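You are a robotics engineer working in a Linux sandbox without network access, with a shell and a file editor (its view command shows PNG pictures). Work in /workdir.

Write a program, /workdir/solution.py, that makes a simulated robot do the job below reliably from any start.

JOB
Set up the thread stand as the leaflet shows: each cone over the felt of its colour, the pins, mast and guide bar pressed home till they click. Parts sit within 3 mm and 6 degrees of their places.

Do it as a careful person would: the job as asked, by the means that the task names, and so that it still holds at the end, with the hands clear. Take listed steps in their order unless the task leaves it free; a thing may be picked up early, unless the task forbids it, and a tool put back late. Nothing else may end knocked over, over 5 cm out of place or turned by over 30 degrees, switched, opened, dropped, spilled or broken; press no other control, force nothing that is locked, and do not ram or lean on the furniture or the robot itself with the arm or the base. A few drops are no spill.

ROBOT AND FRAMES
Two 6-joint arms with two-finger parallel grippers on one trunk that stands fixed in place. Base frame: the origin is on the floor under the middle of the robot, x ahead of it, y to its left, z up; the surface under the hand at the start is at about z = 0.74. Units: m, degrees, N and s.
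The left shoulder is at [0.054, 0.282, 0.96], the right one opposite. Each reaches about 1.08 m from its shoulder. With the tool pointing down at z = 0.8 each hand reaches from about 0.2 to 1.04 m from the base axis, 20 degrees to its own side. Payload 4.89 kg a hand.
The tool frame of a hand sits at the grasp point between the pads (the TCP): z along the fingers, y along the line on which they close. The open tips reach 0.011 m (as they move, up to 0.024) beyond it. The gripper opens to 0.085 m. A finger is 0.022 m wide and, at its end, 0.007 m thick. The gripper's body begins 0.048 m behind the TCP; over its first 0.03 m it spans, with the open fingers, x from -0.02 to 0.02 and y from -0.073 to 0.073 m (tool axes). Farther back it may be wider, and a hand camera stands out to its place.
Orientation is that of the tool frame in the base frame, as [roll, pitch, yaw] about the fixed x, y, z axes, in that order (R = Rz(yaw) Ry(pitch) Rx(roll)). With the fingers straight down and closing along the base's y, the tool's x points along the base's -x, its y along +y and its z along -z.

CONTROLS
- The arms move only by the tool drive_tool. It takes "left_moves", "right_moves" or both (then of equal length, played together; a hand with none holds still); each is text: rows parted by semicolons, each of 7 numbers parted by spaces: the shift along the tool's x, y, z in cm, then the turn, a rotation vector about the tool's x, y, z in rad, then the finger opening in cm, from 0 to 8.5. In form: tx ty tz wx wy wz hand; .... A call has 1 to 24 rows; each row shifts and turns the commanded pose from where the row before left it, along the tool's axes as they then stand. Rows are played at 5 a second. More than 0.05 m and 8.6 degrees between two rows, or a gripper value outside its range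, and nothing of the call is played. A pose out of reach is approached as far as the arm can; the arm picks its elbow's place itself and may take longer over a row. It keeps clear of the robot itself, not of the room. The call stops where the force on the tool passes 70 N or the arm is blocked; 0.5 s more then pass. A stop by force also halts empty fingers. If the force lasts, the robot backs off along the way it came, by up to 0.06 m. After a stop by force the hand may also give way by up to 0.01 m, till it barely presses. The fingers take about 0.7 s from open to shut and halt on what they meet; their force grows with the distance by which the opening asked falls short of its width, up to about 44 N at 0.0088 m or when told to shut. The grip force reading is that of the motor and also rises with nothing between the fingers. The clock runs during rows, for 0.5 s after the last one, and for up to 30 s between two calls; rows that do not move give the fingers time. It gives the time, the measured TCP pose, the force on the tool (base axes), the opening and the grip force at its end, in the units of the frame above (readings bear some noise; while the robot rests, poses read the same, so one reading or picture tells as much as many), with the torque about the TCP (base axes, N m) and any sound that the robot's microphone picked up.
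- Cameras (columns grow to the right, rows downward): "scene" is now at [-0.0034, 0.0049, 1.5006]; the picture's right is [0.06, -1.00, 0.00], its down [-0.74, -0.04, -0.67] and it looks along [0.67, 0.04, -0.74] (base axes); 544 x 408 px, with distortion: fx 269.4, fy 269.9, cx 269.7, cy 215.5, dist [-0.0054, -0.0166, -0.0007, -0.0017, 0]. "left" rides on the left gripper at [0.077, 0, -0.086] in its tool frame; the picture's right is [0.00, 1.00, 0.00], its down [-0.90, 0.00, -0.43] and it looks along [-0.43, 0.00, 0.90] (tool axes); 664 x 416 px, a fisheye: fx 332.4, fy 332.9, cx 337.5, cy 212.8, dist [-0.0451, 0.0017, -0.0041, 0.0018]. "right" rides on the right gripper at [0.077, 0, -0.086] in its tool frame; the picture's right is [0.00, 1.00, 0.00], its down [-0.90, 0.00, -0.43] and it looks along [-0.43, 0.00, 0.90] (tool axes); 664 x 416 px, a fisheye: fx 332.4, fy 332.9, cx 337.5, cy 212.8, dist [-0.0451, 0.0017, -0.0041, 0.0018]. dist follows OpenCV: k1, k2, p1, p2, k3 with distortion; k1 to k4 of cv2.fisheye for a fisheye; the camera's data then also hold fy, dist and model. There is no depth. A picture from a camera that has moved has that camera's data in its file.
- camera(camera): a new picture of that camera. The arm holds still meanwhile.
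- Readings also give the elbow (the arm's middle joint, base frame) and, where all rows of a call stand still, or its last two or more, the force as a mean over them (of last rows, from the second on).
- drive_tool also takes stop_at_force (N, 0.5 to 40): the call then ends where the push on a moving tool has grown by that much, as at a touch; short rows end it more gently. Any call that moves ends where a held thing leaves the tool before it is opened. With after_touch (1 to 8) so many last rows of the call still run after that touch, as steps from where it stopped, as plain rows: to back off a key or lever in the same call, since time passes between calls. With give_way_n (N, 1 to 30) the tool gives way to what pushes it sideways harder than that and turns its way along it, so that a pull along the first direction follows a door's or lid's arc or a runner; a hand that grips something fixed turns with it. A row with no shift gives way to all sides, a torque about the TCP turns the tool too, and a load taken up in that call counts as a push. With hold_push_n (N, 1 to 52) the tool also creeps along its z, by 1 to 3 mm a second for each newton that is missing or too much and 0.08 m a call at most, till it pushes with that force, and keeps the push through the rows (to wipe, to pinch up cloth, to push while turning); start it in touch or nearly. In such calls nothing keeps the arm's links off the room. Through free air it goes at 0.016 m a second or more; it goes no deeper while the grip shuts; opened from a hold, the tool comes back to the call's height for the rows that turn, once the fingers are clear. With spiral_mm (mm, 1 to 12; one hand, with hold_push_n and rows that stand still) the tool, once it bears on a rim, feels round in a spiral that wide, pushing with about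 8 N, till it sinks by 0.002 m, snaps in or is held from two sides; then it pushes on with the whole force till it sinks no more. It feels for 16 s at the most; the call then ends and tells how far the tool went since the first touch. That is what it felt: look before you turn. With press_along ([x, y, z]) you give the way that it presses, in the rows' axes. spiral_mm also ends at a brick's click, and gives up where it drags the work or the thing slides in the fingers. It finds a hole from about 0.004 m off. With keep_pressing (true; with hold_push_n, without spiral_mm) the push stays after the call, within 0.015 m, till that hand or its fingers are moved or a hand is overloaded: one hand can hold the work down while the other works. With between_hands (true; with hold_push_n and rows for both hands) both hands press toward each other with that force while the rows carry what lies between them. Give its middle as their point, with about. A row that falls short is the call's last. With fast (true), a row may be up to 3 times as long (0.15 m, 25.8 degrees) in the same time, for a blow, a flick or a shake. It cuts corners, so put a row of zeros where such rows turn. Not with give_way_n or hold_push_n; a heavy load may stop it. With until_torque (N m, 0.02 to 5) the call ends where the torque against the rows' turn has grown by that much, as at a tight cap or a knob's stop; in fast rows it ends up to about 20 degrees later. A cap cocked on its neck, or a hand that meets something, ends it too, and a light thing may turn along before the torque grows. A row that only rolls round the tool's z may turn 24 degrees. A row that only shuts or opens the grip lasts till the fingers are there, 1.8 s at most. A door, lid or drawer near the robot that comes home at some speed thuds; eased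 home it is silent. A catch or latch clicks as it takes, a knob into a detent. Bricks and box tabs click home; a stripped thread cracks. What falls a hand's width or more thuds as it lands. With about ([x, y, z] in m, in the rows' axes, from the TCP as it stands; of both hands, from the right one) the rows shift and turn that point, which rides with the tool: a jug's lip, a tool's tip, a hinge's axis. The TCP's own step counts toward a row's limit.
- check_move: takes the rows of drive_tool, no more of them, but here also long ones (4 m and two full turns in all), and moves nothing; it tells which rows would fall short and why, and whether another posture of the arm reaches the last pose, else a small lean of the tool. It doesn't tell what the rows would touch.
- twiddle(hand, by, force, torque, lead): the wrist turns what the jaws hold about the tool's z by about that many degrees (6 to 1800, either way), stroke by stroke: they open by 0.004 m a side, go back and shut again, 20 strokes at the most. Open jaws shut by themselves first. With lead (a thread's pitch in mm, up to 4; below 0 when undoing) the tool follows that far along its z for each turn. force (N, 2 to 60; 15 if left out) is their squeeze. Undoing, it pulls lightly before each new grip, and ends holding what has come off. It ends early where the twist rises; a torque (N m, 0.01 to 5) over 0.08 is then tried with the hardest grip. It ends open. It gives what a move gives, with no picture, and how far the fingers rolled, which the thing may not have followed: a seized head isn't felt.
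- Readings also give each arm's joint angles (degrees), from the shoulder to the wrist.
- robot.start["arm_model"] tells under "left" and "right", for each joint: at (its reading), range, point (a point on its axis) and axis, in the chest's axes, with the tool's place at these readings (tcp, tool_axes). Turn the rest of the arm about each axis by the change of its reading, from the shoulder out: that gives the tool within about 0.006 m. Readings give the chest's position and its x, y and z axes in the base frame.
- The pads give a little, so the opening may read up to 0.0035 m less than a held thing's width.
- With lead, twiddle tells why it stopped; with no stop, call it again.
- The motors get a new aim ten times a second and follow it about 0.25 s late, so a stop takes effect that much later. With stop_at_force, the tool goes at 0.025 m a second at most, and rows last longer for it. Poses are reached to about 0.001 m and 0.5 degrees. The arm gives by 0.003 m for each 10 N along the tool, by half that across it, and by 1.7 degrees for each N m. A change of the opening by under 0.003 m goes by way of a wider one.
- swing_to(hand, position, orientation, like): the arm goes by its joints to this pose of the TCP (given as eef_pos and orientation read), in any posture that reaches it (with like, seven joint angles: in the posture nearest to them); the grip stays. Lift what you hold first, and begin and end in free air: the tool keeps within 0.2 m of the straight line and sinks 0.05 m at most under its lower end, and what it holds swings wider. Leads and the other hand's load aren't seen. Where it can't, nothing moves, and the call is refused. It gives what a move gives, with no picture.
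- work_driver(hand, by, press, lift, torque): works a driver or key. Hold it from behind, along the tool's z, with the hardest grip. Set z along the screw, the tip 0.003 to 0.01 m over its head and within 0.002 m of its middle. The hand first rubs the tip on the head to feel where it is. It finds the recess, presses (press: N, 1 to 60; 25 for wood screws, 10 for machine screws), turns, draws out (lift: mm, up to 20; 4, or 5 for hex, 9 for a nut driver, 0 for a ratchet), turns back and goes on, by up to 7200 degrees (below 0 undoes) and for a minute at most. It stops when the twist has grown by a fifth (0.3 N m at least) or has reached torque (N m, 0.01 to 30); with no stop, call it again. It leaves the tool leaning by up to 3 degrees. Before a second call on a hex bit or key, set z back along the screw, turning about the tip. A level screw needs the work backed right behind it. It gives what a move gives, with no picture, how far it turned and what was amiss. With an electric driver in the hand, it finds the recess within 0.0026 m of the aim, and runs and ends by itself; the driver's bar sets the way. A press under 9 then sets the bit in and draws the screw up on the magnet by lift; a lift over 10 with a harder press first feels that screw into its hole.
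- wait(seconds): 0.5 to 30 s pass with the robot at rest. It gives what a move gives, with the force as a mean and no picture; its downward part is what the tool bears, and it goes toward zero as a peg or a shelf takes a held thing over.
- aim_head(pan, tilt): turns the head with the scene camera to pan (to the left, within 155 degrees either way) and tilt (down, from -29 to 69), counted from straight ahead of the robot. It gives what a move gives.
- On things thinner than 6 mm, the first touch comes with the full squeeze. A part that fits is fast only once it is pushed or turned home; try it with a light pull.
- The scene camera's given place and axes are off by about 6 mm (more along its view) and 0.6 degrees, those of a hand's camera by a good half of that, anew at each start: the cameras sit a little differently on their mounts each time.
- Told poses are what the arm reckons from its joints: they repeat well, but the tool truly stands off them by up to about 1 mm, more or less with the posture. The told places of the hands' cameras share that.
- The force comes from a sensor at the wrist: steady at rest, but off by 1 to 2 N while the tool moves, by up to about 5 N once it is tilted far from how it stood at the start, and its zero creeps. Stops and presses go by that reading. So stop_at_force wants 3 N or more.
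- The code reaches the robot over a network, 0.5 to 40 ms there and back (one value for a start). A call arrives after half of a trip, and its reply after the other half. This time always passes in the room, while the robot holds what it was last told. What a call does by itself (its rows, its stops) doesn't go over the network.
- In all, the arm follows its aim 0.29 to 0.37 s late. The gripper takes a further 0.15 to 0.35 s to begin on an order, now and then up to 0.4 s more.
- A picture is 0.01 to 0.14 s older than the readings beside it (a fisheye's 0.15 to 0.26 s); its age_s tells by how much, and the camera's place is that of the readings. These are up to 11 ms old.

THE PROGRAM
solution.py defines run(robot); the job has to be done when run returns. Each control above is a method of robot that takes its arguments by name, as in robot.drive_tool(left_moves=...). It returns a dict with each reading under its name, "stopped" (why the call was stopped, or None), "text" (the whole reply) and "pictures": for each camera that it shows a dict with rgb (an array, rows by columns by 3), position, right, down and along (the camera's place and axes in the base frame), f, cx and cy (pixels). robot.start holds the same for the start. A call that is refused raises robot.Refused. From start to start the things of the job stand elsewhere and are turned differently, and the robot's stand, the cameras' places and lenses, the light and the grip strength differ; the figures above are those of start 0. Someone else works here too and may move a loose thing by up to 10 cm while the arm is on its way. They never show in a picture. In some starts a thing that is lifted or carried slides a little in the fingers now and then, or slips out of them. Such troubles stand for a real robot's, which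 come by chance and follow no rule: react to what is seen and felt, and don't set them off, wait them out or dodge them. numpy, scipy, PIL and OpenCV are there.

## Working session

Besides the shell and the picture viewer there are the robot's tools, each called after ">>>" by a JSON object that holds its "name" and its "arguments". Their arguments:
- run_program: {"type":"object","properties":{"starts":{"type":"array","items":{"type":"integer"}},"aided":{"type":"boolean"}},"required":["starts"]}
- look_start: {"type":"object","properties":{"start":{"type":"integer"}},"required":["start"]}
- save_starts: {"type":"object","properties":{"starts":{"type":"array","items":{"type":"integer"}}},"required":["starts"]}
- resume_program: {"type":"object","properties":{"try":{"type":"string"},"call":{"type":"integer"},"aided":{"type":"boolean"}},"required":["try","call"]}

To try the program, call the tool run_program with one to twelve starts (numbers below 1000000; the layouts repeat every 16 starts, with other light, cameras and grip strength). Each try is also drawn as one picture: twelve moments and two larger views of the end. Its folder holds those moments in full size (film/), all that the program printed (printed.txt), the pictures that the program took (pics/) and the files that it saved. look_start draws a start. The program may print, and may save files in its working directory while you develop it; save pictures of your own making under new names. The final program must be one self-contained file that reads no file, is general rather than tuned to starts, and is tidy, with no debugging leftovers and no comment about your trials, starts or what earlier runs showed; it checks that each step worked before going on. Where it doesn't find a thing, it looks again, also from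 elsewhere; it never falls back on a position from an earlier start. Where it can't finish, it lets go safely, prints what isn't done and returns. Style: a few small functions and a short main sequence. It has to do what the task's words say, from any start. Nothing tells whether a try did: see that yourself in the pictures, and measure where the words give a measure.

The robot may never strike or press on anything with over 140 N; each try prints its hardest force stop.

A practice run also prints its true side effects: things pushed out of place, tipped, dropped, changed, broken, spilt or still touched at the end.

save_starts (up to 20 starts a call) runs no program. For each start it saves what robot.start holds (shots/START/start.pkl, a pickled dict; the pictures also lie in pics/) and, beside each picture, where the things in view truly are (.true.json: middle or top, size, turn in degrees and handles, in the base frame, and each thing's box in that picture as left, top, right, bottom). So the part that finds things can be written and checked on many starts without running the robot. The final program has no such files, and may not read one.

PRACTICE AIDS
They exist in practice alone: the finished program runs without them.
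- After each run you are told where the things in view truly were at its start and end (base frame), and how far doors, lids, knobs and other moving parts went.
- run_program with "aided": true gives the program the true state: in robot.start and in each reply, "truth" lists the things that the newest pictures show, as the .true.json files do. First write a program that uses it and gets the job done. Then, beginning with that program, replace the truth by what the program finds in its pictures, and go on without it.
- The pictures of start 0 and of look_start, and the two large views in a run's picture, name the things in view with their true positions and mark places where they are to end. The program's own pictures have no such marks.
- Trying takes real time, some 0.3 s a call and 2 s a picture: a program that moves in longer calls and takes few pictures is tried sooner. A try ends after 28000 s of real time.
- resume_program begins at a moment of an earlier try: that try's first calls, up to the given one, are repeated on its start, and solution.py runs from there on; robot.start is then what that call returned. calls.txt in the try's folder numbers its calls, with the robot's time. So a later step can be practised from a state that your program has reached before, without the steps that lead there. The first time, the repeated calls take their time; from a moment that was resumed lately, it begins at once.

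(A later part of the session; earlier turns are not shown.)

>>> {"name": "run_program", "arguments": {"starts": [0,1,2,3,6,7,8,9,10,11,12,13], "aided": true}}

```text
start 0: the program ran to its end; ended at 477 s after 283 calls; force stops 0; side effects: none; picture: runs/008_start0/film.png
truly, at the start (base frame, m): thread stand base middle [0.695, 0.058, 0.749], turned -89.0 degrees; black cone holder middle [0.826, 0.428, 0.757], turned -139.0 degrees; yellow thread cone middle [0.86, -0.289, 0.774], turned -164.0 degrees; blue spool cap middle [0.69, -0.341, 0.747], turned 16.0 degrees; black cone holder middle [0.565, 0.278, 0.757], turned -143.0 degrees; green thread cone middle [0.454, -0.112, 0.774], turned 33.0 degrees; blue spool cap middle [0.794, -0.134, 0.747], turned 12.0 degrees; black cone holder middle [0.599, 0.426, 0.757], turned -102.0 degrees; red thread cone middle [0.538, 0.09, 0.774], turned 180.0 degrees; blue spool cap middle [0.789, -0.317, 0.747], turned -66.0 degrees; spool pin middle [0.666, 0.308, 0.804], turned -104.0 degrees; spool pin middle [0.719, 0.294, 0.804], turned -104.0 degrees; spool pin middle [0.772, 0.281, 0.804], turned -104.0 degrees; flat mast middle [0.835, 0.264, 0.832], turned -104.0 degrees; orange guide bar middle [0.833, 0.015, 0.748], turned -119.0 degrees; wooden pin block middle [0.753, 0.286, 0.752], turned -104.0 degrees
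truly, at the end (base frame, m): thread stand base middle [0.695, 0.058, 0.749], turned -89.0 degrees; black cone holder middle [0.682, -0.03, 0.778], turned -160.0 degrees; yellow thread cone middle [0.679, 0.145, 0.798], turned -129.0 degrees; blue spool cap middle [0.68, 0.146, 0.839], turned 17.0 degrees; black cone holder middle [0.681, 0.058, 0.778], turned -149.0 degrees; green thread cone middle [0.681, 0.057, 0.798], turned 64.0 degrees; blue spool cap middle [0.681, 0.057, 0.839], turned -3.0 degrees; black cone holder middle [0.68, 0.145, 0.778], turned -110.0 degrees; red thread cone middle [0.682, -0.029, 0.798], turned 151.0 degrees; blue spool cap middle [0.682, -0.03, 0.839], turned -66.0 degrees; spool pin middle [0.68, 0.146, 0.799], turned -104.0 degrees; spool pin middle [0.681, 0.058, 0.798], turned -104.0 degrees; spool pin middle [0.682, -0.03, 0.799], turned -88.0 degrees; flat mast middle [0.733, 0.059, 0.827], turned -89.0 degrees; orange guide bar middle [0.733, 0.059, 0.904], turned -89.0 degrees
the stand is set up

start 1: the program ran to its end; ended at 549 s after 317 calls; force stops 0; side effects: none; picture: runs/008_start1/film.png
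truly, at the start (base frame, m): thread stand base middle [0.648, 0.089, 0.749], turned 24.0 degrees; black cone holder middle [0.551, 0.247, 0.757], turned 124.0 degrees; yellow thread cone middle [0.946, -0.047, 0.774], turned 36.0 degrees; blue spool cap middle [1.044, -0.192, 0.747], turned -74.0 degrees; black cone holder middle [0.672, 0.457, 0.757], turned -12.0 degrees; green thread cone middle [0.688, -0.274, 0.774], turned 101.0 degrees; blue spool cap middle [0.866, 0.015, 0.747], turned 45.0 degrees; black cone holder middle [0.844, 0.432, 0.757], turned -120.0 degrees; red thread cone middle [0.643, -0.129, 0.774], turned 33.0 degrees; blue spool cap middle [0.865, -0.179, 0.747], turned 152.0 degrees; spool pin middle [0.735, 0.314, 0.804], turned -82.0 degrees; spool pin middle [0.79, 0.321, 0.804], turned -82.0 degrees; spool pin middle [0.844, 0.329, 0.804], turned -82.0 degrees; flat mast middle [0.909, 0.338, 0.832], turned -82.0 degrees; orange guide bar middle [0.929, 0.116, 0.748], turned -147.0 degrees; wooden pin block middle [0.825, 0.326, 0.752], turned -82.0 degrees
truly, at the end (base frame, m): thread stand base middle [0.648, 0.09, 0.749], turned 24.0 degrees; black cone holder middle [0.654, 0.077, 0.778], turned 48.0 degrees; yellow thread cone middle [0.574, 0.04, 0.798], turned 106.0 degrees; blue spool cap middle [0.734, 0.113, 0.839], turned 25.0 degrees; black cone holder middle [0.573, 0.041, 0.778], turned -86.0 degrees; green thread cone middle [0.654, 0.076, 0.798], turned 170.0 degrees; blue spool cap middle [0.573, 0.041, 0.839], turned 23.0 degrees; black cone holder middle [0.734, 0.112, 0.778], turned 158.0 degrees; red thread cone middle [0.734, 0.112, 0.798], turned 47.0 degrees; blue spool cap middle [0.654, 0.077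, 0.839], turned -93.0 degrees; spool pin middle [0.573, 0.041, 0.798], turned -155.0 degrees; spool pin middle [0.654, 0.077, 0.798], turned -156.0 degrees; flat mast middle [0.632, 0.124, 0.827], turned -156.0 degrees; orange guide bar middle [0.632, 0.124, 0.904], turned -156.0 degrees
the stand is set up

start 2: the program ran to its end; ended at 1678 s after 640 calls; force stops 0; side effects: none; picture: runs/008_start2/film.png
truly, at the start (base frame, m): thread stand base middle [0.59, 0.031, 0.749], turned -3.0 degrees; black cone holder middle [0.737, 0.312, 0.757], turned 69.0 degrees; yellow thread cone middle [0.884, -0.138, 0.774], turned -88.0 degrees; blue spool cap middle [0.798, -0.097, 0.747], turned 36.0 degrees; black cone holder middle [0.52, 0.321, 0.757], turned 82.0 degrees; green thread cone middle [0.602, -0.136, 0.774], turned -177.0 degrees; blue spool cap middle [0.779, -0.317, 0.747], turned 100.0 degrees; black cone holder middle [0.841, 0.43, 0.757], turned 151.0 degrees; red thread cone middle [0.801, 0.066, 0.774], turned -128.0 degrees; blue spool cap middle [0.663, -0.142, 0.747], turned -176.0 degrees; spool pin middle [0.56, 0.168, 0.804], turned -86.0 degrees; spool pin middle [0.615, 0.172, 0.804], turned -86.0 degrees; spool pin middle [0.67, 0.175, 0.804], turned -86.0 degrees; flat mast middle [0.734, 0.179, 0.832], turned -86.0 degrees; orange guide bar middle [0.948, 0.169, 0.748], turned -105.0 degrees; wooden pin block middle [0.65, 0.174, 0.752], turned -86.0 degrees
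truly, at the end (base frame, m): thread stand base middle [0.59, 0.031, 0.749], turned -3.0 degrees; black cone holder middle [0.737, 0.312, 0.757], turned 69.0 degrees; yellow thread cone middle [0.884, -0.138, 0.774], turned -88.0 degrees; blue spool cap middle [0.798, -0.097, 0.747], turned 36.0 degrees; black cone holder middle [0.52, 0.321, 0.757], turned 82.0 degrees; green thread cone middle [0.602, -0.136, 0.774], turned -177.0 degrees; blue spool cap middle [0.779, -0.317, 0.747], turned 100.0 degrees; black cone holder middle [0.841, 0.43, 0.757], turned 151.0 degrees; red thread cone middle [0.801, 0.066, 0.774], turned -128.0 degrees; blue spool cap middle [0.663, -0.142, 0.747], turned -176.0 degrees; spool pin middle [0.503, -0.037, 0.758], turned -110.0 degrees; spool pin middle [0.615, 0.172, 0.804], turned -86.0 degrees; spool pin middle [0.67, 0.175, 0.804], turned -86.0 degrees; flat mast middle [0.734, 0.179, 0.832], turned -86.0 degrees; orange guide bar middle [0.948, 0.169, 0.748], turned -105.0 degrees
the pin slipped out of the fingers
no hand can get at the pin
no hand can get at the pin
the pin is nowhere to be seen
no hand can get at the pin
the pin is nowhere to be seen
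no hand can get at the pin
no hand can get at the pin
the pin is nowhere to be seen
the pin is nowhere to be seen
no hand can get at the pin
no hand can get at the pin
no hand can get at the pin
no hand can get at the pin
not done: pin, pin, pin, holder, holder, holder, yellow cone, green cone, red cone, cap, cap, cap, mast, bar

start 3: the program ran to its end; ended at 533 s after 305 calls; force stops 0; side effects: none; picture: runs/008_start3/film.png
truly, at the start (base frame, m): thread stand base middle [0.732, 0.013, 0.749], turned -86.0 degrees; black cone holder middle [0.764, 0.45, 0.757], turned -150.0 degrees; yellow thread cone middle [0.757, -0.189, 0.774], turned 177.0 degrees; blue spool cap middle [0.86, -0.305, 0.747], turned -172.0 degrees; black cone holder middle [0.457, 0.263, 0.757], turned 31.0 degrees; green thread cone middle [0.474, -0.107, 0.774], turned 22.0 degrees; blue spool cap middle [0.657, -0.274, 0.747], turned -95.0 degrees; black cone holder middle [0.556, 0.205, 0.757], turned -107.0 degrees; red thread cone middle [0.613, 0.115, 0.774], turned 81.0 degrees; blue spool cap middle [0.898, 0.024, 0.747], turned 169.0 degrees; spool pin middle [0.677, 0.323, 0.804], turned -111.0 degrees; spool pin middle [0.728, 0.304, 0.804], turned -111.0 degrees; spool pin middle [0.78, 0.284, 0.804], turned -111.0 degrees; flat mast middle [0.84, 0.262, 0.832], turned -111.0 degrees; orange guide bar middle [0.611, -0.074, 0.748], turned 82.0 degrees; wooden pin block middle [0.761, 0.291, 0.752], turned -111.0 degrees
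truly, at the end (base frame, m): thread stand base middle [0.732, 0.013, 0.749], turned -86.0 degrees; yellow thread cone middle [0.712, 0.098, 0.798], turned -162.0 degrees; blue spool cap middle [0.725, -0.076, 0.839], turned -165.0 degrees; black cone holder middle [0.712, 0.099, 0.778], turned 27.0 degrees; green thread cone middle [0.717, 0.012, 0.798], turned 28.0 degrees; blue spool cap middle [0.712, 0.099, 0.839], turned -88.0 degrees; red thread cone middle [0.725, -0.076, 0.798], turned 57.0 degrees; blue spool cap middle [0.718, 0.011, 0.839], turned -170.0 degrees; spool pin middle [0.712, 0.099, 0.799], turned -130.0 degrees; spool pin middle [0.718, 0.012, 0.798], turned -101.0 degrees; spool pin middle [0.725, -0.076, 0.798], turned -103.0 degrees; flat mast middle [0.77, 0.016, 0.827], turned -85.0 degrees; orange guide bar middle [0.77, 0.016, 0.904], turned 94.0 degrees
the stand is set up

start 6: the program ran to its end; ended at 913 s after 302 calls; force stops 0; side effects: none; picture: runs/008_start6/film.png
truly, at the start (base frame, m): thread stand base middle [0.68, 0.128, 0.749], turned -87.0 degrees; black cone holder middle [0.526, 0.143, 0.757], turned -36.0 degrees; yellow thread cone middle [0.949, -0.167, 0.774], turned 126.0 degrees; blue spool cap middle [0.875, -0.043, 0.747], turned -176.0 degrees; black cone holder middle [0.419, 0.266, 0.757], turned 62.0 degrees; green thread cone middle [0.792, -0.122, 0.774], turned -105.0 degrees; blue spool cap middle [0.639, -0.068, 0.747], turned -29.0 degrees; black cone holder middle [0.567, 0.34, 0.757], turned 84.0 degrees; red thread cone middle [0.478, -0.001, 0.774], turned 62.0 degrees; blue spool cap middle [0.671, -0.165, 0.747], turned -104.0 degrees; spool pin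 middle [0.655, 0.321, 0.804], turned -80.0 degrees; spool pin middle [0.709, 0.33, 0.804], turned -80.0 degrees; spool pin middle [0.763, 0.339, 0.804], turned -80.0 degrees; flat mast middle [0.827, 0.35, 0.832], turned -80.0 degrees; orange guide bar middle [0.813, 0.073, 0.748], turned 80.0 degrees; wooden pin block middle [0.743, 0.336, 0.752], turned -80.0 degrees
truly, at the end (base frame, m): thread stand base middle [0.68, 0.128, 0.749], turned -87.0 degrees; black cone holder middle [0.526, 0.143, 0.757], turned -36.0 degrees; yellow thread cone middle [0.949, -0.167, 0.774], turned 126.0 degrees; blue spool cap middle [0.875, -0.043, 0.747], turned -176.0 degrees; black cone holder middle [0.661, 0.214, 0.778], turned 74.0 degrees; green thread cone middle [0.792, -0.122, 0.774], turned -105.0 degrees; blue spool cap middle [0.639, -0.068, 0.747], turned -29.0 degrees; black cone holder middle [0.485, 0.324, 0.757], turned 80.0 degrees; red thread cone middle [0.478, -0.001, 0.774], turned 62.0 degrees; blue spool cap middle [0.671, -0.165, 0.747], turned -104.0 degrees; spool pin middle [0.661, 0.215, 0.799], turned -86.0 degrees; spool pin middle [0.666, 0.127, 0.799], turned -87.0 degrees; spool pin middle [0.671, 0.039, 0.799], turned -87.0 degrees; flat mast middle [0.827, 0.35, 0.832], turned -80.0 degrees; orange guide bar middle [0.813, 0.073, 0.748], turned 80.0 degrees
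the fingers did not get the holder
the fingers did not get the holder
the fingers did not get the holder
the fingers did not get the holder
the fingers did not get the holder
the fingers did not get the holder
the fingers did not get the holder
the fingers did not get the holder
the fingers did not get the holder
the fingers did not get the holder
the fingers did not get the holder
the fingers did not get the holder
the fingers did not get the holder
not done: holder, holder, yellow cone, green cone, red cone, cap, cap, cap, mast, bar

start 7: the program ran to its end; ended at 482 s after 283 calls; force stops 0; side effects: none; picture: runs/008_start7/film.png
truly, at the start (base frame, m): thread stand base middle [0.565, 0.025, 0.749], turned 151.0 degrees; black cone holder middle [0.854, 0.368, 0.757], turned -113.0 degrees; yellow thread cone middle [0.684, -0.31, 0.774], turned 47.0 degrees; blue spool cap middle [0.722, -0.217, 0.747], turned 0.0 degrees; black cone holder middle [0.747, 0.3, 0.757], turned -170.0 degrees; green thread cone middle [0.787, -0.113, 0.774], turned 91.0 degrees; blue spool cap middle [0.911, -0.143, 0.747], turned -108.0 degrees; black cone holder middle [1.044, 0.221, 0.757], turned 154.0 degrees; red thread cone middle [0.602, -0.189, 0.774], turned 149.0 degrees; blue spool cap middle [0.884, -0.063, 0.747], turned 140.0 degrees; spool pin middle [0.643, 0.21, 0.804], turned -88.0 degrees; spool pin middle [0.698, 0.212, 0.804], turned -88.0 degrees; spool pin middle [0.753, 0.214, 0.804], turned -88.0 degrees; flat mast middle [0.818, 0.216, 0.832], turned -88.0 degrees; orange guide bar middle [0.797, 0.057, 0.748], turned 86.0 degrees; wooden pin block middle [0.733, 0.213, 0.752], turned -88.0 degrees
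truly, at the end (base frame, m): thread stand base middle [0.565, 0.025, 0.749], turned 151.0 degrees; yellow thread cone middle [0.649, -0.006, 0.798], turned 78.0 degrees; blue spool cap middle [0.649, -0.005, 0.839], turned 62.0 degrees; black cone holder middle [0.649, -0.005, 0.778], turned -101.0 degrees; green thread cone middle [0.571, 0.037, 0.798], turned 93.0 degrees; blue spool cap middle [0.572, 0.037, 0.839], turned -60.0 degrees; black cone holder middle [0.495, 0.08, 0.778], turned -97.0 degrees; red thread cone middle [0.495, 0.079, 0.798], turned 150.0 degrees; blue spool cap middle [0.495, 0.081, 0.839], turned -174.0 degrees; spool pin middle [0.572, 0.037, 0.798], turned -13.0 degrees; spool pin middle [0.495, 0.08, 0.799], turned -29.0 degrees; flat mast middle [0.547, -0.008, 0.827], turned 152.0 degrees; orange guide bar middle [0.547, -0.008, 0.904], turned 151.0 degrees
the stand is set up

start 8: the program ran to its end; ended at 1471 s after 630 calls; force stops 0; side effects: none; picture: runs/008_start8/film.png
truly, at the start (base frame, m): thread stand base middle [0.747, 0.078, 0.749], turned -89.0 degrees; black cone holder middle [0.517, 0.284, 0.757], turned -2.0 degrees; yellow thread cone middle [0.712, -0.124, 0.774], turned -99.0 degrees; blue spool cap middle [0.806, -0.217, 0.747], turned -65.0 degrees; black cone holder middle [0.815, 0.427, 0.757], turned 178.0 degrees; green thread cone middle [0.904, 0.198, 0.774], turned 108.0 degrees; blue spool cap middle [0.534, -0.003, 0.747], turned 93.0 degrees; black cone holder middle [0.589, 0.27, 0.757], turned -114.0 degrees; red thread cone middle [0.547, 0.105, 0.774], turned -26.0 degrees; blue spool cap middle [0.647, -0.009, 0.747], turned -90.0 degrees; spool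 pin middle [0.73, 0.351, 0.804], turned -106.0 degrees; spool pin middle [0.783, 0.336, 0.804], turned -106.0 degrees; spool pin middle [0.836, 0.32, 0.804], turned -106.0 degrees; flat mast middle [0.898, 0.302, 0.832], turned -106.0 degrees; orange guide bar middle [0.892, 0.044, 0.748], turned 91.0 degrees
truly, at the end (base frame, m): thread stand base middle [0.747, 0.078, 0.749], turned -89.0 degrees; black cone holder middle [0.515, 0.287, 0.757], turned -1.0 degrees; yellow thread cone middle [0.712, -0.124, 0.774], turned -99.0 degrees; blue spool cap middle [0.806, -0.217, 0.747], turned -65.0 degrees; black cone holder middle [0.815, 0.427, 0.757], turned 178.0 degrees; green thread cone middle [0.904, 0.198, 0.774], turned 108.0 degrees; blue spool cap middle [0.534, -0.003, 0.747], turned 93.0 degrees; black cone holder middle [0.635, 0.417, 0.755], turned 96.0 degrees; red thread cone middle [0.641, 0.48, 0.761], turned 129.0 degrees; blue spool cap middle [0.532, 0.55, 0.755], turned -41.0 degrees; spool pin middle [0.621, 0.468, 0.79], turned -34.0 degrees; spool pin middle [0.793, 0.312, 0.804], turned -99.0 degrees; spool pin middle [0.847, 0.303, 0.804], turned -99.0 degrees; flat mast middle [0.912, 0.294, 0.832], turned -98.0 degrees; orange guide bar middle [0.565, 0.454, 0.749], turned 121.0 degrees
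the fingers did not get the bar
the fingers did not get the bar
the bar slipped out of the fingers
the fingers did not get the bar
the bar slipped out of the fingers
the fingers did not get the holder
the fingers did not get the holder
the fingers did not get the holder
the holder is nowhere to be seen
the fingers did not get the cap
the fingers did not get the cap
the fingers did not get the cap
the fingers did not get the cap
no hand can get at the pin
no hand can get at the pin

start 9: the program ran to its end; ended at 871 s after 326 calls; force stops 0; side effects: none; picture: runs/008_start9/film.png
truly, at the start (base frame, m): thread stand base middle [0.674, -0.135, 0.749], turned 175.0 degrees; black cone holder middle [0.667, 0.101, 0.757], turned -93.0 degrees; yellow thread cone middle [0.854, -0.451, 0.774], turned -126.0 degrees; blue spool cap middle [0.587, -0.287, 0.747], turned 23.0 degrees; black cone holder middle [0.897, 0.31, 0.757], turned 138.0 degrees; green thread cone middle [0.694, -0.259, 0.774], turned 7.0 degrees; blue spool cap middle [0.964, -0.205, 0.747], turned -13.0 degrees; black cone holder middle [0.774, 0.279, 0.757], turned 158.0 degrees; red thread cone middle [0.807, -0.355, 0.774], turned 53.0 degrees; blue spool cap middle [0.709, -0.383, 0.747], turned 19.0 degrees; spool pin middle [0.756, 0.162, 0.804], turned -120.0 degrees; spool pin middle [0.804, 0.134, 0.804], turned -120.0 degrees; spool pin middle [0.851, 0.107, 0.804], turned -120.0 degrees; flat mast middle [0.908, 0.074, 0.832], turned -120.0 degrees; orange guide bar middle [0.878, -0.123, 0.748], turned -92.0 degrees; wooden pin block middle [0.834, 0.117, 0.752], turned -120.0 degrees
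truly, at the end (base frame, m): thread stand base middle [0.674, -0.135, 0.749], turned 175.0 degrees; black cone holder middle [0.631, 0.058, 0.757], turned -51.0 degrees; yellow thread cone middle [0.854, -0.451, 0.774], turned -126.0 degrees; blue spool cap middle [0.557, -0.421, 0.747], turned -19.0 degrees; black cone holder middle [0.897, 0.31, 0.757], turned 138.0 degrees; green thread cone middle [0.58, 0.299, 0.774], turned 22.0 degrees; blue spool cap middle [0.964, -0.205, 0.747], turned -13.0 degrees; black cone holder middle [0.774, 0.279, 0.757], turned 158.0 degrees; red thread cone middle [0.807, -0.355, 0.774], turned 53.0 degrees; blue spool cap middle [0.709, -0.383, 0.747], turned 19.0 degrees; spool pin middle [0.756, 0.162, 0.804], turned -120.0 degrees; spool pin middle [0.804, 0.134, 0.804], turned -120.0 degrees; spool pin middle [0.851, 0.107, 0.804], turned -120.0 degrees; flat mast middle [0.719, 0.38, 0.746], turned -146.0 degrees; orange guide bar middle [0.702, 0.473, 0.749], turned -177.0 degrees
the fingers did not get the cap

start 10: the program ran to its end; ended at 1203 s after 443 calls; force stops 0; side effects: ts guide on the floor; picture: runs/008_start10/film.png
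truly, at the start (base frame, m): thread stand base middle [0.654, 0.058, 0.749], turned -84.0 degrees; black cone holder middle [0.446, 0.177, 0.757], turned -104.0 degrees; yellow thread cone middle [0.867, 0.19, 0.774], turned 69.0 degrees; blue spool cap middle [0.678, -0.184, 0.747], turned 100.0 degrees; black cone holder middle [0.601, 0.369, 0.757], turned -170.0 degrees; green thread cone middle [0.54, -0.199, 0.774], turned 35.0 degrees; blue spool cap middle [0.796, -0.297, 0.747], turned 36.0 degrees; black cone holder middle [0.884, 0.375, 0.757], turned -177.0 degrees; red thread cone middle [0.848, -0.121, 0.774], turned 60.0 degrees; blue spool cap middle [0.494, -0.043, 0.747], turned -43.0 degrees; spool pin middle [0.609, 0.277, 0.804], turned -90.0 degrees; spool pin middle [0.664, 0.277, 0.804], turned -90.0 degrees; spool pin middle [0.719, 0.277, 0.804], turned -90.0 degrees; flat mast middle [0.784, 0.278, 0.832], turned -90.0 degrees; orange guide bar middle [0.825, 0.049, 0.748], turned 48.0 degrees; wooden pin block middle [0.699, 0.277, 0.752], turned -90.0 degrees
truly, at the end (base frame, m): thread stand base middle [0.654, 0.058, 0.749], turned -84.0 degrees; black cone holder middle [0.506, 0.209, 0.757], turned 26.0 degrees; yellow thread cone middle [0.761, 0.427, 0.774], turned 63.0 degrees; blue spool cap middle [0.678, -0.184, 0.747], turned 100.0 degrees; black cone holder middle [0.601, 0.369, 0.757], turned -170.0 degrees; green thread cone middle [0.54, -0.199, 0.774], turned 35.0 degrees; blue spool cap middle [0.796, -0.297, 0.747], turned 36.0 degrees; black cone holder middle [0.884, 0.375, 0.757], turned -177.0 degrees; red thread cone middle [0.848, -0.121, 0.774], turned 60.0 degrees; blue spool cap middle [0.619,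 -0.423, 0.747], turned -64.0 degrees; spool pin middle [0.534, 0.254, 0.748], turned 89.0 degrees; spool pin middle [0.664, 0.277, 0.804], turned -90.0 degrees; spool pin middle [0.719, 0.277, 0.804], turned -90.0 degrees; flat mast middle [0.784, 0.278, 0.832], turned -90.0 degrees; orange guide bar middle [0.736, -1.028, 0.009], turned -62.0 degrees
the fingers did not get the holder
the fingers did not get the holder
the fingers did not get the holder
the fingers did not get the bar
the fingers did not get the bar
the fingers did not get the bar
the bar is nowhere to be seen
the bar is nowhere to be seen
the bar is nowhere to be seen
the fingers did not get the cap

start 11: the program ran to its end; ended at 2083 s after 933 calls; force stops 0; side effects: none; picture: runs/008_start11/film.png
truly, at the start (base frame, m): thread stand base middle [0.72, -0.05, 0.749], turned -90.0 degrees; black cone holder middle [0.557, -0.038, 0.757], turned 28.0 degrees; yellow thread cone middle [0.862, -0.301, 0.774], turned 178.0 degrees; blue spool cap middle [0.831, -0.161, 0.747], turned -69.0 degrees; black cone holder middle [0.617, 0.315, 0.757], turned 101.0 degrees; green thread cone middle [0.629, -0.45, 0.774], turned -102.0 degrees; blue spool cap middle [0.557, -0.249, 0.747], turned -150.0 degrees; black cone holder middle [0.856, -0.042, 0.757], turned 174.0 degrees; red thread cone middle [0.577, -0.149, 0.774], turned -119.0 degrees; blue spool cap middle [0.924, -0.321, 0.747], turned 5.0 degrees; spool pin middle [0.679, 0.163, 0.804], turned -83.0 degrees; spool pin middle [0.734, 0.17, 0.804], turned -83.0 degrees; spool pin middle [0.789, 0.177, 0.804], turned -83.0 degrees; flat mast middle [0.853, 0.185, 0.832], turned -83.0 degrees; orange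 guide bar middle [0.929, -0.077, 0.748], turned 87.0 degrees; wooden pin block middle [0.769, 0.175, 0.752], turned -83.0 degrees
truly, at the end (base frame, m): thread stand base middle [0.72, -0.05, 0.749], turned -90.0 degrees; black cone holder middle [0.801, 0.221, 0.755], turned -44.0 degrees; yellow thread cone middle [0.74, 0.46, 0.774], turned 68.0 degrees; blue spool cap middle [0.831, -0.161, 0.747], turned -69.0 degrees; black cone holder middle [0.617, 0.315, 0.757], turned 101.0 degrees; green thread cone middle [0.629, -0.45, 0.774], turned -102.0 degrees; blue spool cap middle [0.497, 0.141, 0.747], turned -106.0 degrees; black cone holder middle [0.856, -0.042, 0.757], turned 174.0 degrees; red thread cone middle [0.577, -0.149, 0.774], turned -119.0 degrees; blue spool cap middle [0.924, -0.321, 0.747], turned 5.0 degrees; spool pin middle [0.679, 0.163, 0.804], turned -83.0 degrees; spool pin middle [0.734, 0.17, 0.804], turned -83.0 degrees; spool pin middle [0.789, 0.177, 0.804], turned -83.0 degrees; flat mast middle [0.596, 0.401, 0.75], turned 150.0 degrees; orange guide bar middle [0.478, -0.339, 0.748], turned -98.0 degrees
the holder is nowhere to be seen
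the holder is nowhere to be seen
the holder is nowhere to be seen
the holder is nowhere to be seen
the holder is nowhere to be seen
the holder is nowhere to be seen
the mast is nowhere to be seen
the mast is nowhere to be seen

start 12: the program ran to its end; ended at 1018 s after 382 calls; force stops 0; side effects: none; picture: runs/008_start12/film.png
truly, at the start (base frame, m): thread stand base middle [0.733, 0.09, 0.749], turned 180.0 degrees; black cone holder middle [1.025, 0.325, 0.757], turned -103.0 degrees; yellow thread cone middle [0.637, -0.342, 0.774], turned 179.0 degrees; blue spool cap middle [0.798, -0.25, 0.747], turned -126.0 degrees; black cone holder middle [0.641, 0.278, 0.757], turned 33.0 degrees; green thread cone middle [0.763, -0.363, 0.774], turned 64.0 degrees; blue spool cap middle [0.771, -0.189, 0.747], turned 24.0 degrees; black cone holder middle [0.931, 0.037, 0.757], turned 174.0 degrees; red thread cone middle [0.927, -0.048, 0.774], turned 37.0 degrees; blue spool cap middle [0.88, -0.214, 0.747], turned -174.0 degrees; spool pin middle [0.751, 0.199, 0.804], turned -90.0 degrees; spool pin middle [0.806, 0.198, 0.804], turned -90.0 degrees; spool pin middle [0.861, 0.198, 0.804], turned -90.0 degrees; flat mast middle [0.926, 0.198, 0.832], turned -90.0 degrees; orange guide bar middle [0.727, -0.064, 0.748], turned 165.0 degrees; wooden pin block middle [0.841, 0.198, 0.752], turned -90.0 degrees
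truly, at the end (base frame, m): thread stand base middle [0.733, 0.09, 0.749], turned 180.0 degrees; black cone holder middle [1.025, 0.325, 0.757], turned -103.0 degrees; yellow thread cone middle [0.637, -0.342, 0.774], turned 179.0 degrees; blue spool cap middle [0.798, -0.25, 0.747], turned -126.0 degrees; black cone holder middle [0.564, 0.338, 0.757], turned -159.0 degrees; green thread cone middle [0.763, -0.363, 0.774], turned 64.0 degrees; blue spool cap middle [0.59, 0.335, 0.756], turned 68.0 degrees; black cone holder middle [0.931, 0.037, 0.757], turned 174.0 degrees; red thread cone middle [0.458, -0.1, 0.774], turned -173.0 degrees; blue spool cap middle [0.88, -0.214, 0.747], turned -174.0 degrees; spool pin middle [0.498, 0.543, 0.748], turned -104.0 degrees; spool pin middle [0.806, 0.198, 0.804], turned -90.0 degrees; spool pin middle [0.861, 0.198, 0.804], turned -90.0 degrees; flat mast middle [0.926, 0.198, 0.832], turned -90.0 degrees; orange guide bar middle [0.566, 0.513, 0.748], turned -138.0 degrees
no hand can get at the pin
no hand can get at the pin
the fingers did not get the holder
the fingers did not get the holder

start 13: the program ran to its end; ended at 1039 s after 364 calls; force stops 0; side effects: none; picture: runs/008_start13/film.png
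truly, at the start (base frame, m): thread stand base middle [0.635, 0.031, 0.749], turned -95.0 degrees; black cone holder middle [0.502, 0.365, 0.757], turned 81.0 degrees; yellow thread cone middle [0.569, -0.203, 0.774], turned 177.0 degrees; blue spool cap middle [0.655, -0.199, 0.747], turned 53.0 degrees; black cone holder middle [0.582, 0.317, 0.757], turned -43.0 degrees; green thread cone middle [0.485, -0.071, 0.774], turned 86.0 degrees; blue spool cap middle [0.796, -0.254, 0.747], turned -105.0 degrees; black cone holder middle [0.829, 0.185, 0.757], turned 78.0 degrees; red thread cone middle [0.482, 0.095, 0.774], turned 61.0 degrees; blue spool cap middle [0.842, -0.189, 0.747], turned 42.0 degrees; spool pin middle [0.539, 0.24, 0.804], turned -96.0 degrees; spool pin middle [0.594, 0.234, 0.804], turned -96.0 degrees; spool pin middle [0.648, 0.228, 0.804], turned -96.0 degrees; flat mast middle [0.713, 0.221, 0.832], turned -96.0 degrees; orange guide bar middle [0.754, -0.047, 0.748], turned 81.0 degrees; wooden pin block middle [0.628, 0.23, 0.752], turned -96.0 degrees
truly, at the end (base frame, m): thread stand base middle [0.635, 0.031, 0.749], turned -95.0 degrees; black cone holder middle [0.548, 0.467, 0.757], turned 113.0 degrees; yellow thread cone middle [0.569, -0.203, 0.774], turned 177.0 degrees; blue spool cap middle [0.779, -0.016, 0.747], turned 48.0 degrees; black cone holder middle [0.582, 0.317, 0.757], turned -43.0 degrees; green thread cone middle [0.723, 0.41, 0.774], turned 116.0 degrees; blue spool cap middle [0.796, -0.254, 0.747], turned -105.0 degrees; black cone holder middle [0.829, 0.185, 0.757], turned 78.0 degrees; red thread cone middle [0.482, 0.095, 0.774], turned 61.0 degrees; blue spool cap middle [0.842, -0.189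, 0.747], turned 42.0 degrees; spool pin middle [0.539, 0.24, 0.804], turned -96.0 degrees; spool pin middle [0.594, 0.234, 0.804], turned -96.0 degrees; spool pin middle [0.648, 0.228, 0.804], turned -96.0 degrees; flat mast middle [0.681, 0.386, 0.746], turned -143.0 degrees; orange guide bar middle [0.596, -0.428, 0.748], turned -140.0 degrees; wooden pin block middle [0.628, 0.23, 0.752], turned -96.0 degrees
the mast is nowhere to be seen
the mast is nowhere to be seen
the fingers did not get the holder
the fingers did not get the holder
the fingers did not get the holder
the fingers did not get the holder
the fingers did not get the holder
the fingers did not get the holder
```

```bash
cd /workdir && f(){ grep -v -E "travel|survey|guess|carrier|calibration" runs/008_start$1/log.txt | cut -c1-${2:-170}; }; echo "--- 6"; f 6 | sed -n '22,42p'; echo "--- 2"; f 2 | head -14; echo "--- slides"; grep -h -E "again|slipped" runs/008_start[01237]/log.txt | cut -c1-220
```

```text
--- 6
[85 184s] lowered pin gap 0.008 F [ 1.2 -0.7 -3.7] off [0.3 0.2 3.8] 
[86 187s]   drive left [0.672 0.038 0.836] gap 0.008 heard snap |  
[86 187s] pressed pin gap 0.008 F [-2.2  1.7 24.3] off [ 1.6 -0.3 -1. ] snap
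[90 191s] seated pin 1.00 [0.671  0.0376 0.7465] -85.6 err [ 0.  -1.5 -0. ] yaw 1.4 tilt 0
[90 191s] plan holder: left cost 2.0 lean 0 roll -3
[93 196s] measured holder 0.90 [0.4191 0.265  0.74  ] -0.0 err [ 0.1 -1.  -0. ] yaw -62.0 tilt 0
[96 201s] shut holder gap 0.0257 F [ 0.6 -1.   2.1] snap
[101 208s] in hand 0.92 holder gap 0.0257 F [ 0.7 -0.8 -0.5] shift [-0.4 -0.8 -0.2] rot [-0.  0. -0.] err(tool) [ 0.4 -1.4  0.3] prior err [ 0.8 -0.6  0.5] tilt 1 vs 0.2 
[103 213s] lowered holder gap 0.0257 F [ 0.9 -1.1 -0.8] off [ 0.3  0.1 17.3] 
[107 217s] seated holder 0.86 [0.6605 0.2129 0.7608] -85.5 err [-0.5 -1.1 -0.2] yaw 20.5 tilt 0
[107 217s] plan holder: left cost 2.1 lean 0 roll 6
[110 221s] measured holder 0.00 [0.5411 0.355  0.74  ] 0.0 err [69.1 24.  -0. ] yaw -75.0 tilt 0
[116 232s] study 0.08 tilt 109 holder 0.07 [0.5947 0.3698 0.8043] -6.5 err [121.   22.8  41.8] yaw -81.5 tilt 0
[118 237s] spotted tilt 0 holder 0.67 [0.4696 0.3317 0.74  ] 0.0 err [-2.4  0.7  0. ] yaw -75.0 tilt 0
[124 248s] study 0.64 tilt 180 holder 1.00 [0.4719 0.3301 0.7431] -1.8 err [ -0.2  -0.9 -30.9] yaw -76.8 tilt 0
[124 248s] turnover holder: left cost 0.6 tilt 180->112 leans 10 58 rolls -24 5 [0.4945 0.38   0.776 ]
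[127 282s] measured holder 0.69 [0.4718 0.3302 0.7434] -2.1 err [ -0.2  -0.9 -30.6] yaw -77.1 tilt 0
[130 288s] shut holder gap 0.0281 F [-0.8 -0.5  7.5] 
[132 291s] TROUBLE the fingers did not get the holder
[138 302s] study 0.64 tilt 180 holder 1.00 [0.4725 0.3304 0.7431] -0.8 err [ -0.6  -1.6 -30.9] yaw -77.8 tilt 0
[138 302s] turnover holder: left cost 0.7 tilt 180->112 leans 10 58 rolls -25 5 [0.4945 0.38   0.776 ]
--- 2
[39 125s] spotted tilt 123 cap 0.74 [ 0.6625 -0.1331  0.7551] -60.0 err [-5.6  6.   4.2] yaw -64.0 tilt 0
[46 140s] study 0.95 tilt 180 cap 1.00 [ 0.6628 -0.1405  0.7424] -1.6 err [ -0.2   1.5 -11.6] yaw -5.6 tilt 0
[46 140s] plan pin: left cost 0.5 lean 0 roll -0
[50 151s] measured pin 0.98 [0.5614 0.1692 0.752 ] -87.4 err [1.4 1.2 0.5] yaw -1.4 tilt 0
[53 156s] shut pin gap 0.0076 F [-0.3 -0.3  0.3] 
[56 163s]   drive left [0.5   0.019 0.871] gap 0.0 heard None | stopped in row 15 (left hand): the held thing left the tool; the commanded pose is now the measured one 
[56 163s] TROUBLE the pin slipped out of the fingers
[62 171s] study 0.15 tilt 85 pin 0.28 [ 0.4675 -0.0185  0.7489] 89.1 err [16.7 17.7 -4.5] yaw 19.1 tilt 107
[70 193s] spotted tilt 0 pin 0.83 [0.6749 0.5768 0.74  ] 0.0 err [  4.9 401.8 -11.5] yaw 86.0 tilt 0
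[76 212s] study 0.03 tilt 93 pin 0.02 [0.7354 0.64   0.7929] -37.8 err [ 33.3 423.6 -14. ] yaw 48.2 tilt 0
[76 212s] spotted tilt 0 pin 0.47 [0.7699 0.569  0.74  ] 0.0 err [ 99.9 394.  -11.5] yaw 86.0 tilt 0
[82 226s] study 0.01 tilt 95 pin 0.02 [0.8204 0.6331 0.8035] -25.7 err [127.7 411.   -4.8] yaw 60.3 tilt 0
[85 233s] spotted tilt 94 pin 0.31 [ 0.371  -0.0987  0.752 ] -135.0 err [-169.   -24.7   -9.7] yaw -25.0 tilt 107
[92 252s] study 0.16 tilt 100 pin 0.22 [ 0.377  -0.0116  0.6884] 1.2 err [-124.9  -26.3  -78.3] yaw -68.8 tilt 107
--- slides
[81 153s]   again 0.80 pin gap 0.008 F [-0.7 -0.2 -0.2] shift [-0.1 -0.5 -0. ] rot [0. 0. 0.] err(tool) [-1.6 -0.9 -0.1] prior err [-1.4 -0.4 -0.1] tilt 0 vs 0.4 snap
[238 404s]   again 0.67 cap gap 0.0168 F [ 0.2 -0.7 -0.4] shift [-0.2 -0.1  2.1] rot [ 0.   5.3 -0. ] err(tool) [-0.7 -0.9  2.1] prior err [ 0.1 -0.8  0. ] tilt 0 vs 5.5 
[275 465s]   again 0.69 bar gap 0.018 F [ 0.  -0.5 -0.4] shift [-0.2  0.5 -0.7] rot [-0.  -0.4  0. ] err(tool) [ 1.6  0.6 -1.6] prior err [ 1.8  0.1 -0.9] tilt 0 vs 0.4 
[45 102s]   again 0.71 pin gap 0.0081 F [-0.1  0.2  0.2] shift [-2.5 -1.6 -0.1] rot [ 0.  -0.2  0. ] err(tool) [-1.8 -1.6 -0.1] prior err [ 0.6 -0.   0. ] tilt 0 vs 0.4 
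[75 142s]   again 0.78 pin gap 0.0081 F [-0.1  0.   0. ] shift [-2.4 -1.6 -0.1] rot [ 0.  -0.2  0. ] err(tool) [-2.1 -1.6 -0.3] prior err [ 0.2 -0.1 -0.2] tilt 0 vs 0.5 snap
[95 171s]   again 0.77 pin gap 0.0081 F [ 0.2 -0.2  0.3] shift [-1.5 -1.5 -0.1] rot [ 0.  -0.1 -0. ] err(tool) [-2.4 -1.8  0.6] prior err [-1.  -0.4  0.7] tilt 0 vs 0.3 snap
[166 286s]   again 0.72 yellow cone gap 0.0423 F [ 0.2  0.2 -0.1] shift [-0.4  0.5 -0.2] rot [ 0.   0.2 -0. ] err(tool) [-0.5  0.7 -0.2] prior err [-0.   0.2 -0.1] tilt 0 vs 0.1 
[56 163s] TROUBLE the pin slipped out of the fingers
[65 122s]   again 0.72 pin gap 0.0074 F [-0.7 -0.8 -0.2] shift [-0.5  1.  -0. ] rot [-0. -0.  0.] err(tool) [-1.5  1.1  0.2] prior err [-1.   0.1  0.2] tilt 0 vs 0.1 snap
[83 148s]   again 0.79 pin gap 0.0074 F [ 0.2 -0.7 -0.2] shift [-0.4  1.  -0. ] rot [-0. -0.  0.] err(tool) [-0.3  1.2 -0.1] prior err [ 0.   0.2 -0.1] tilt 0 vs 0.1 snap
```

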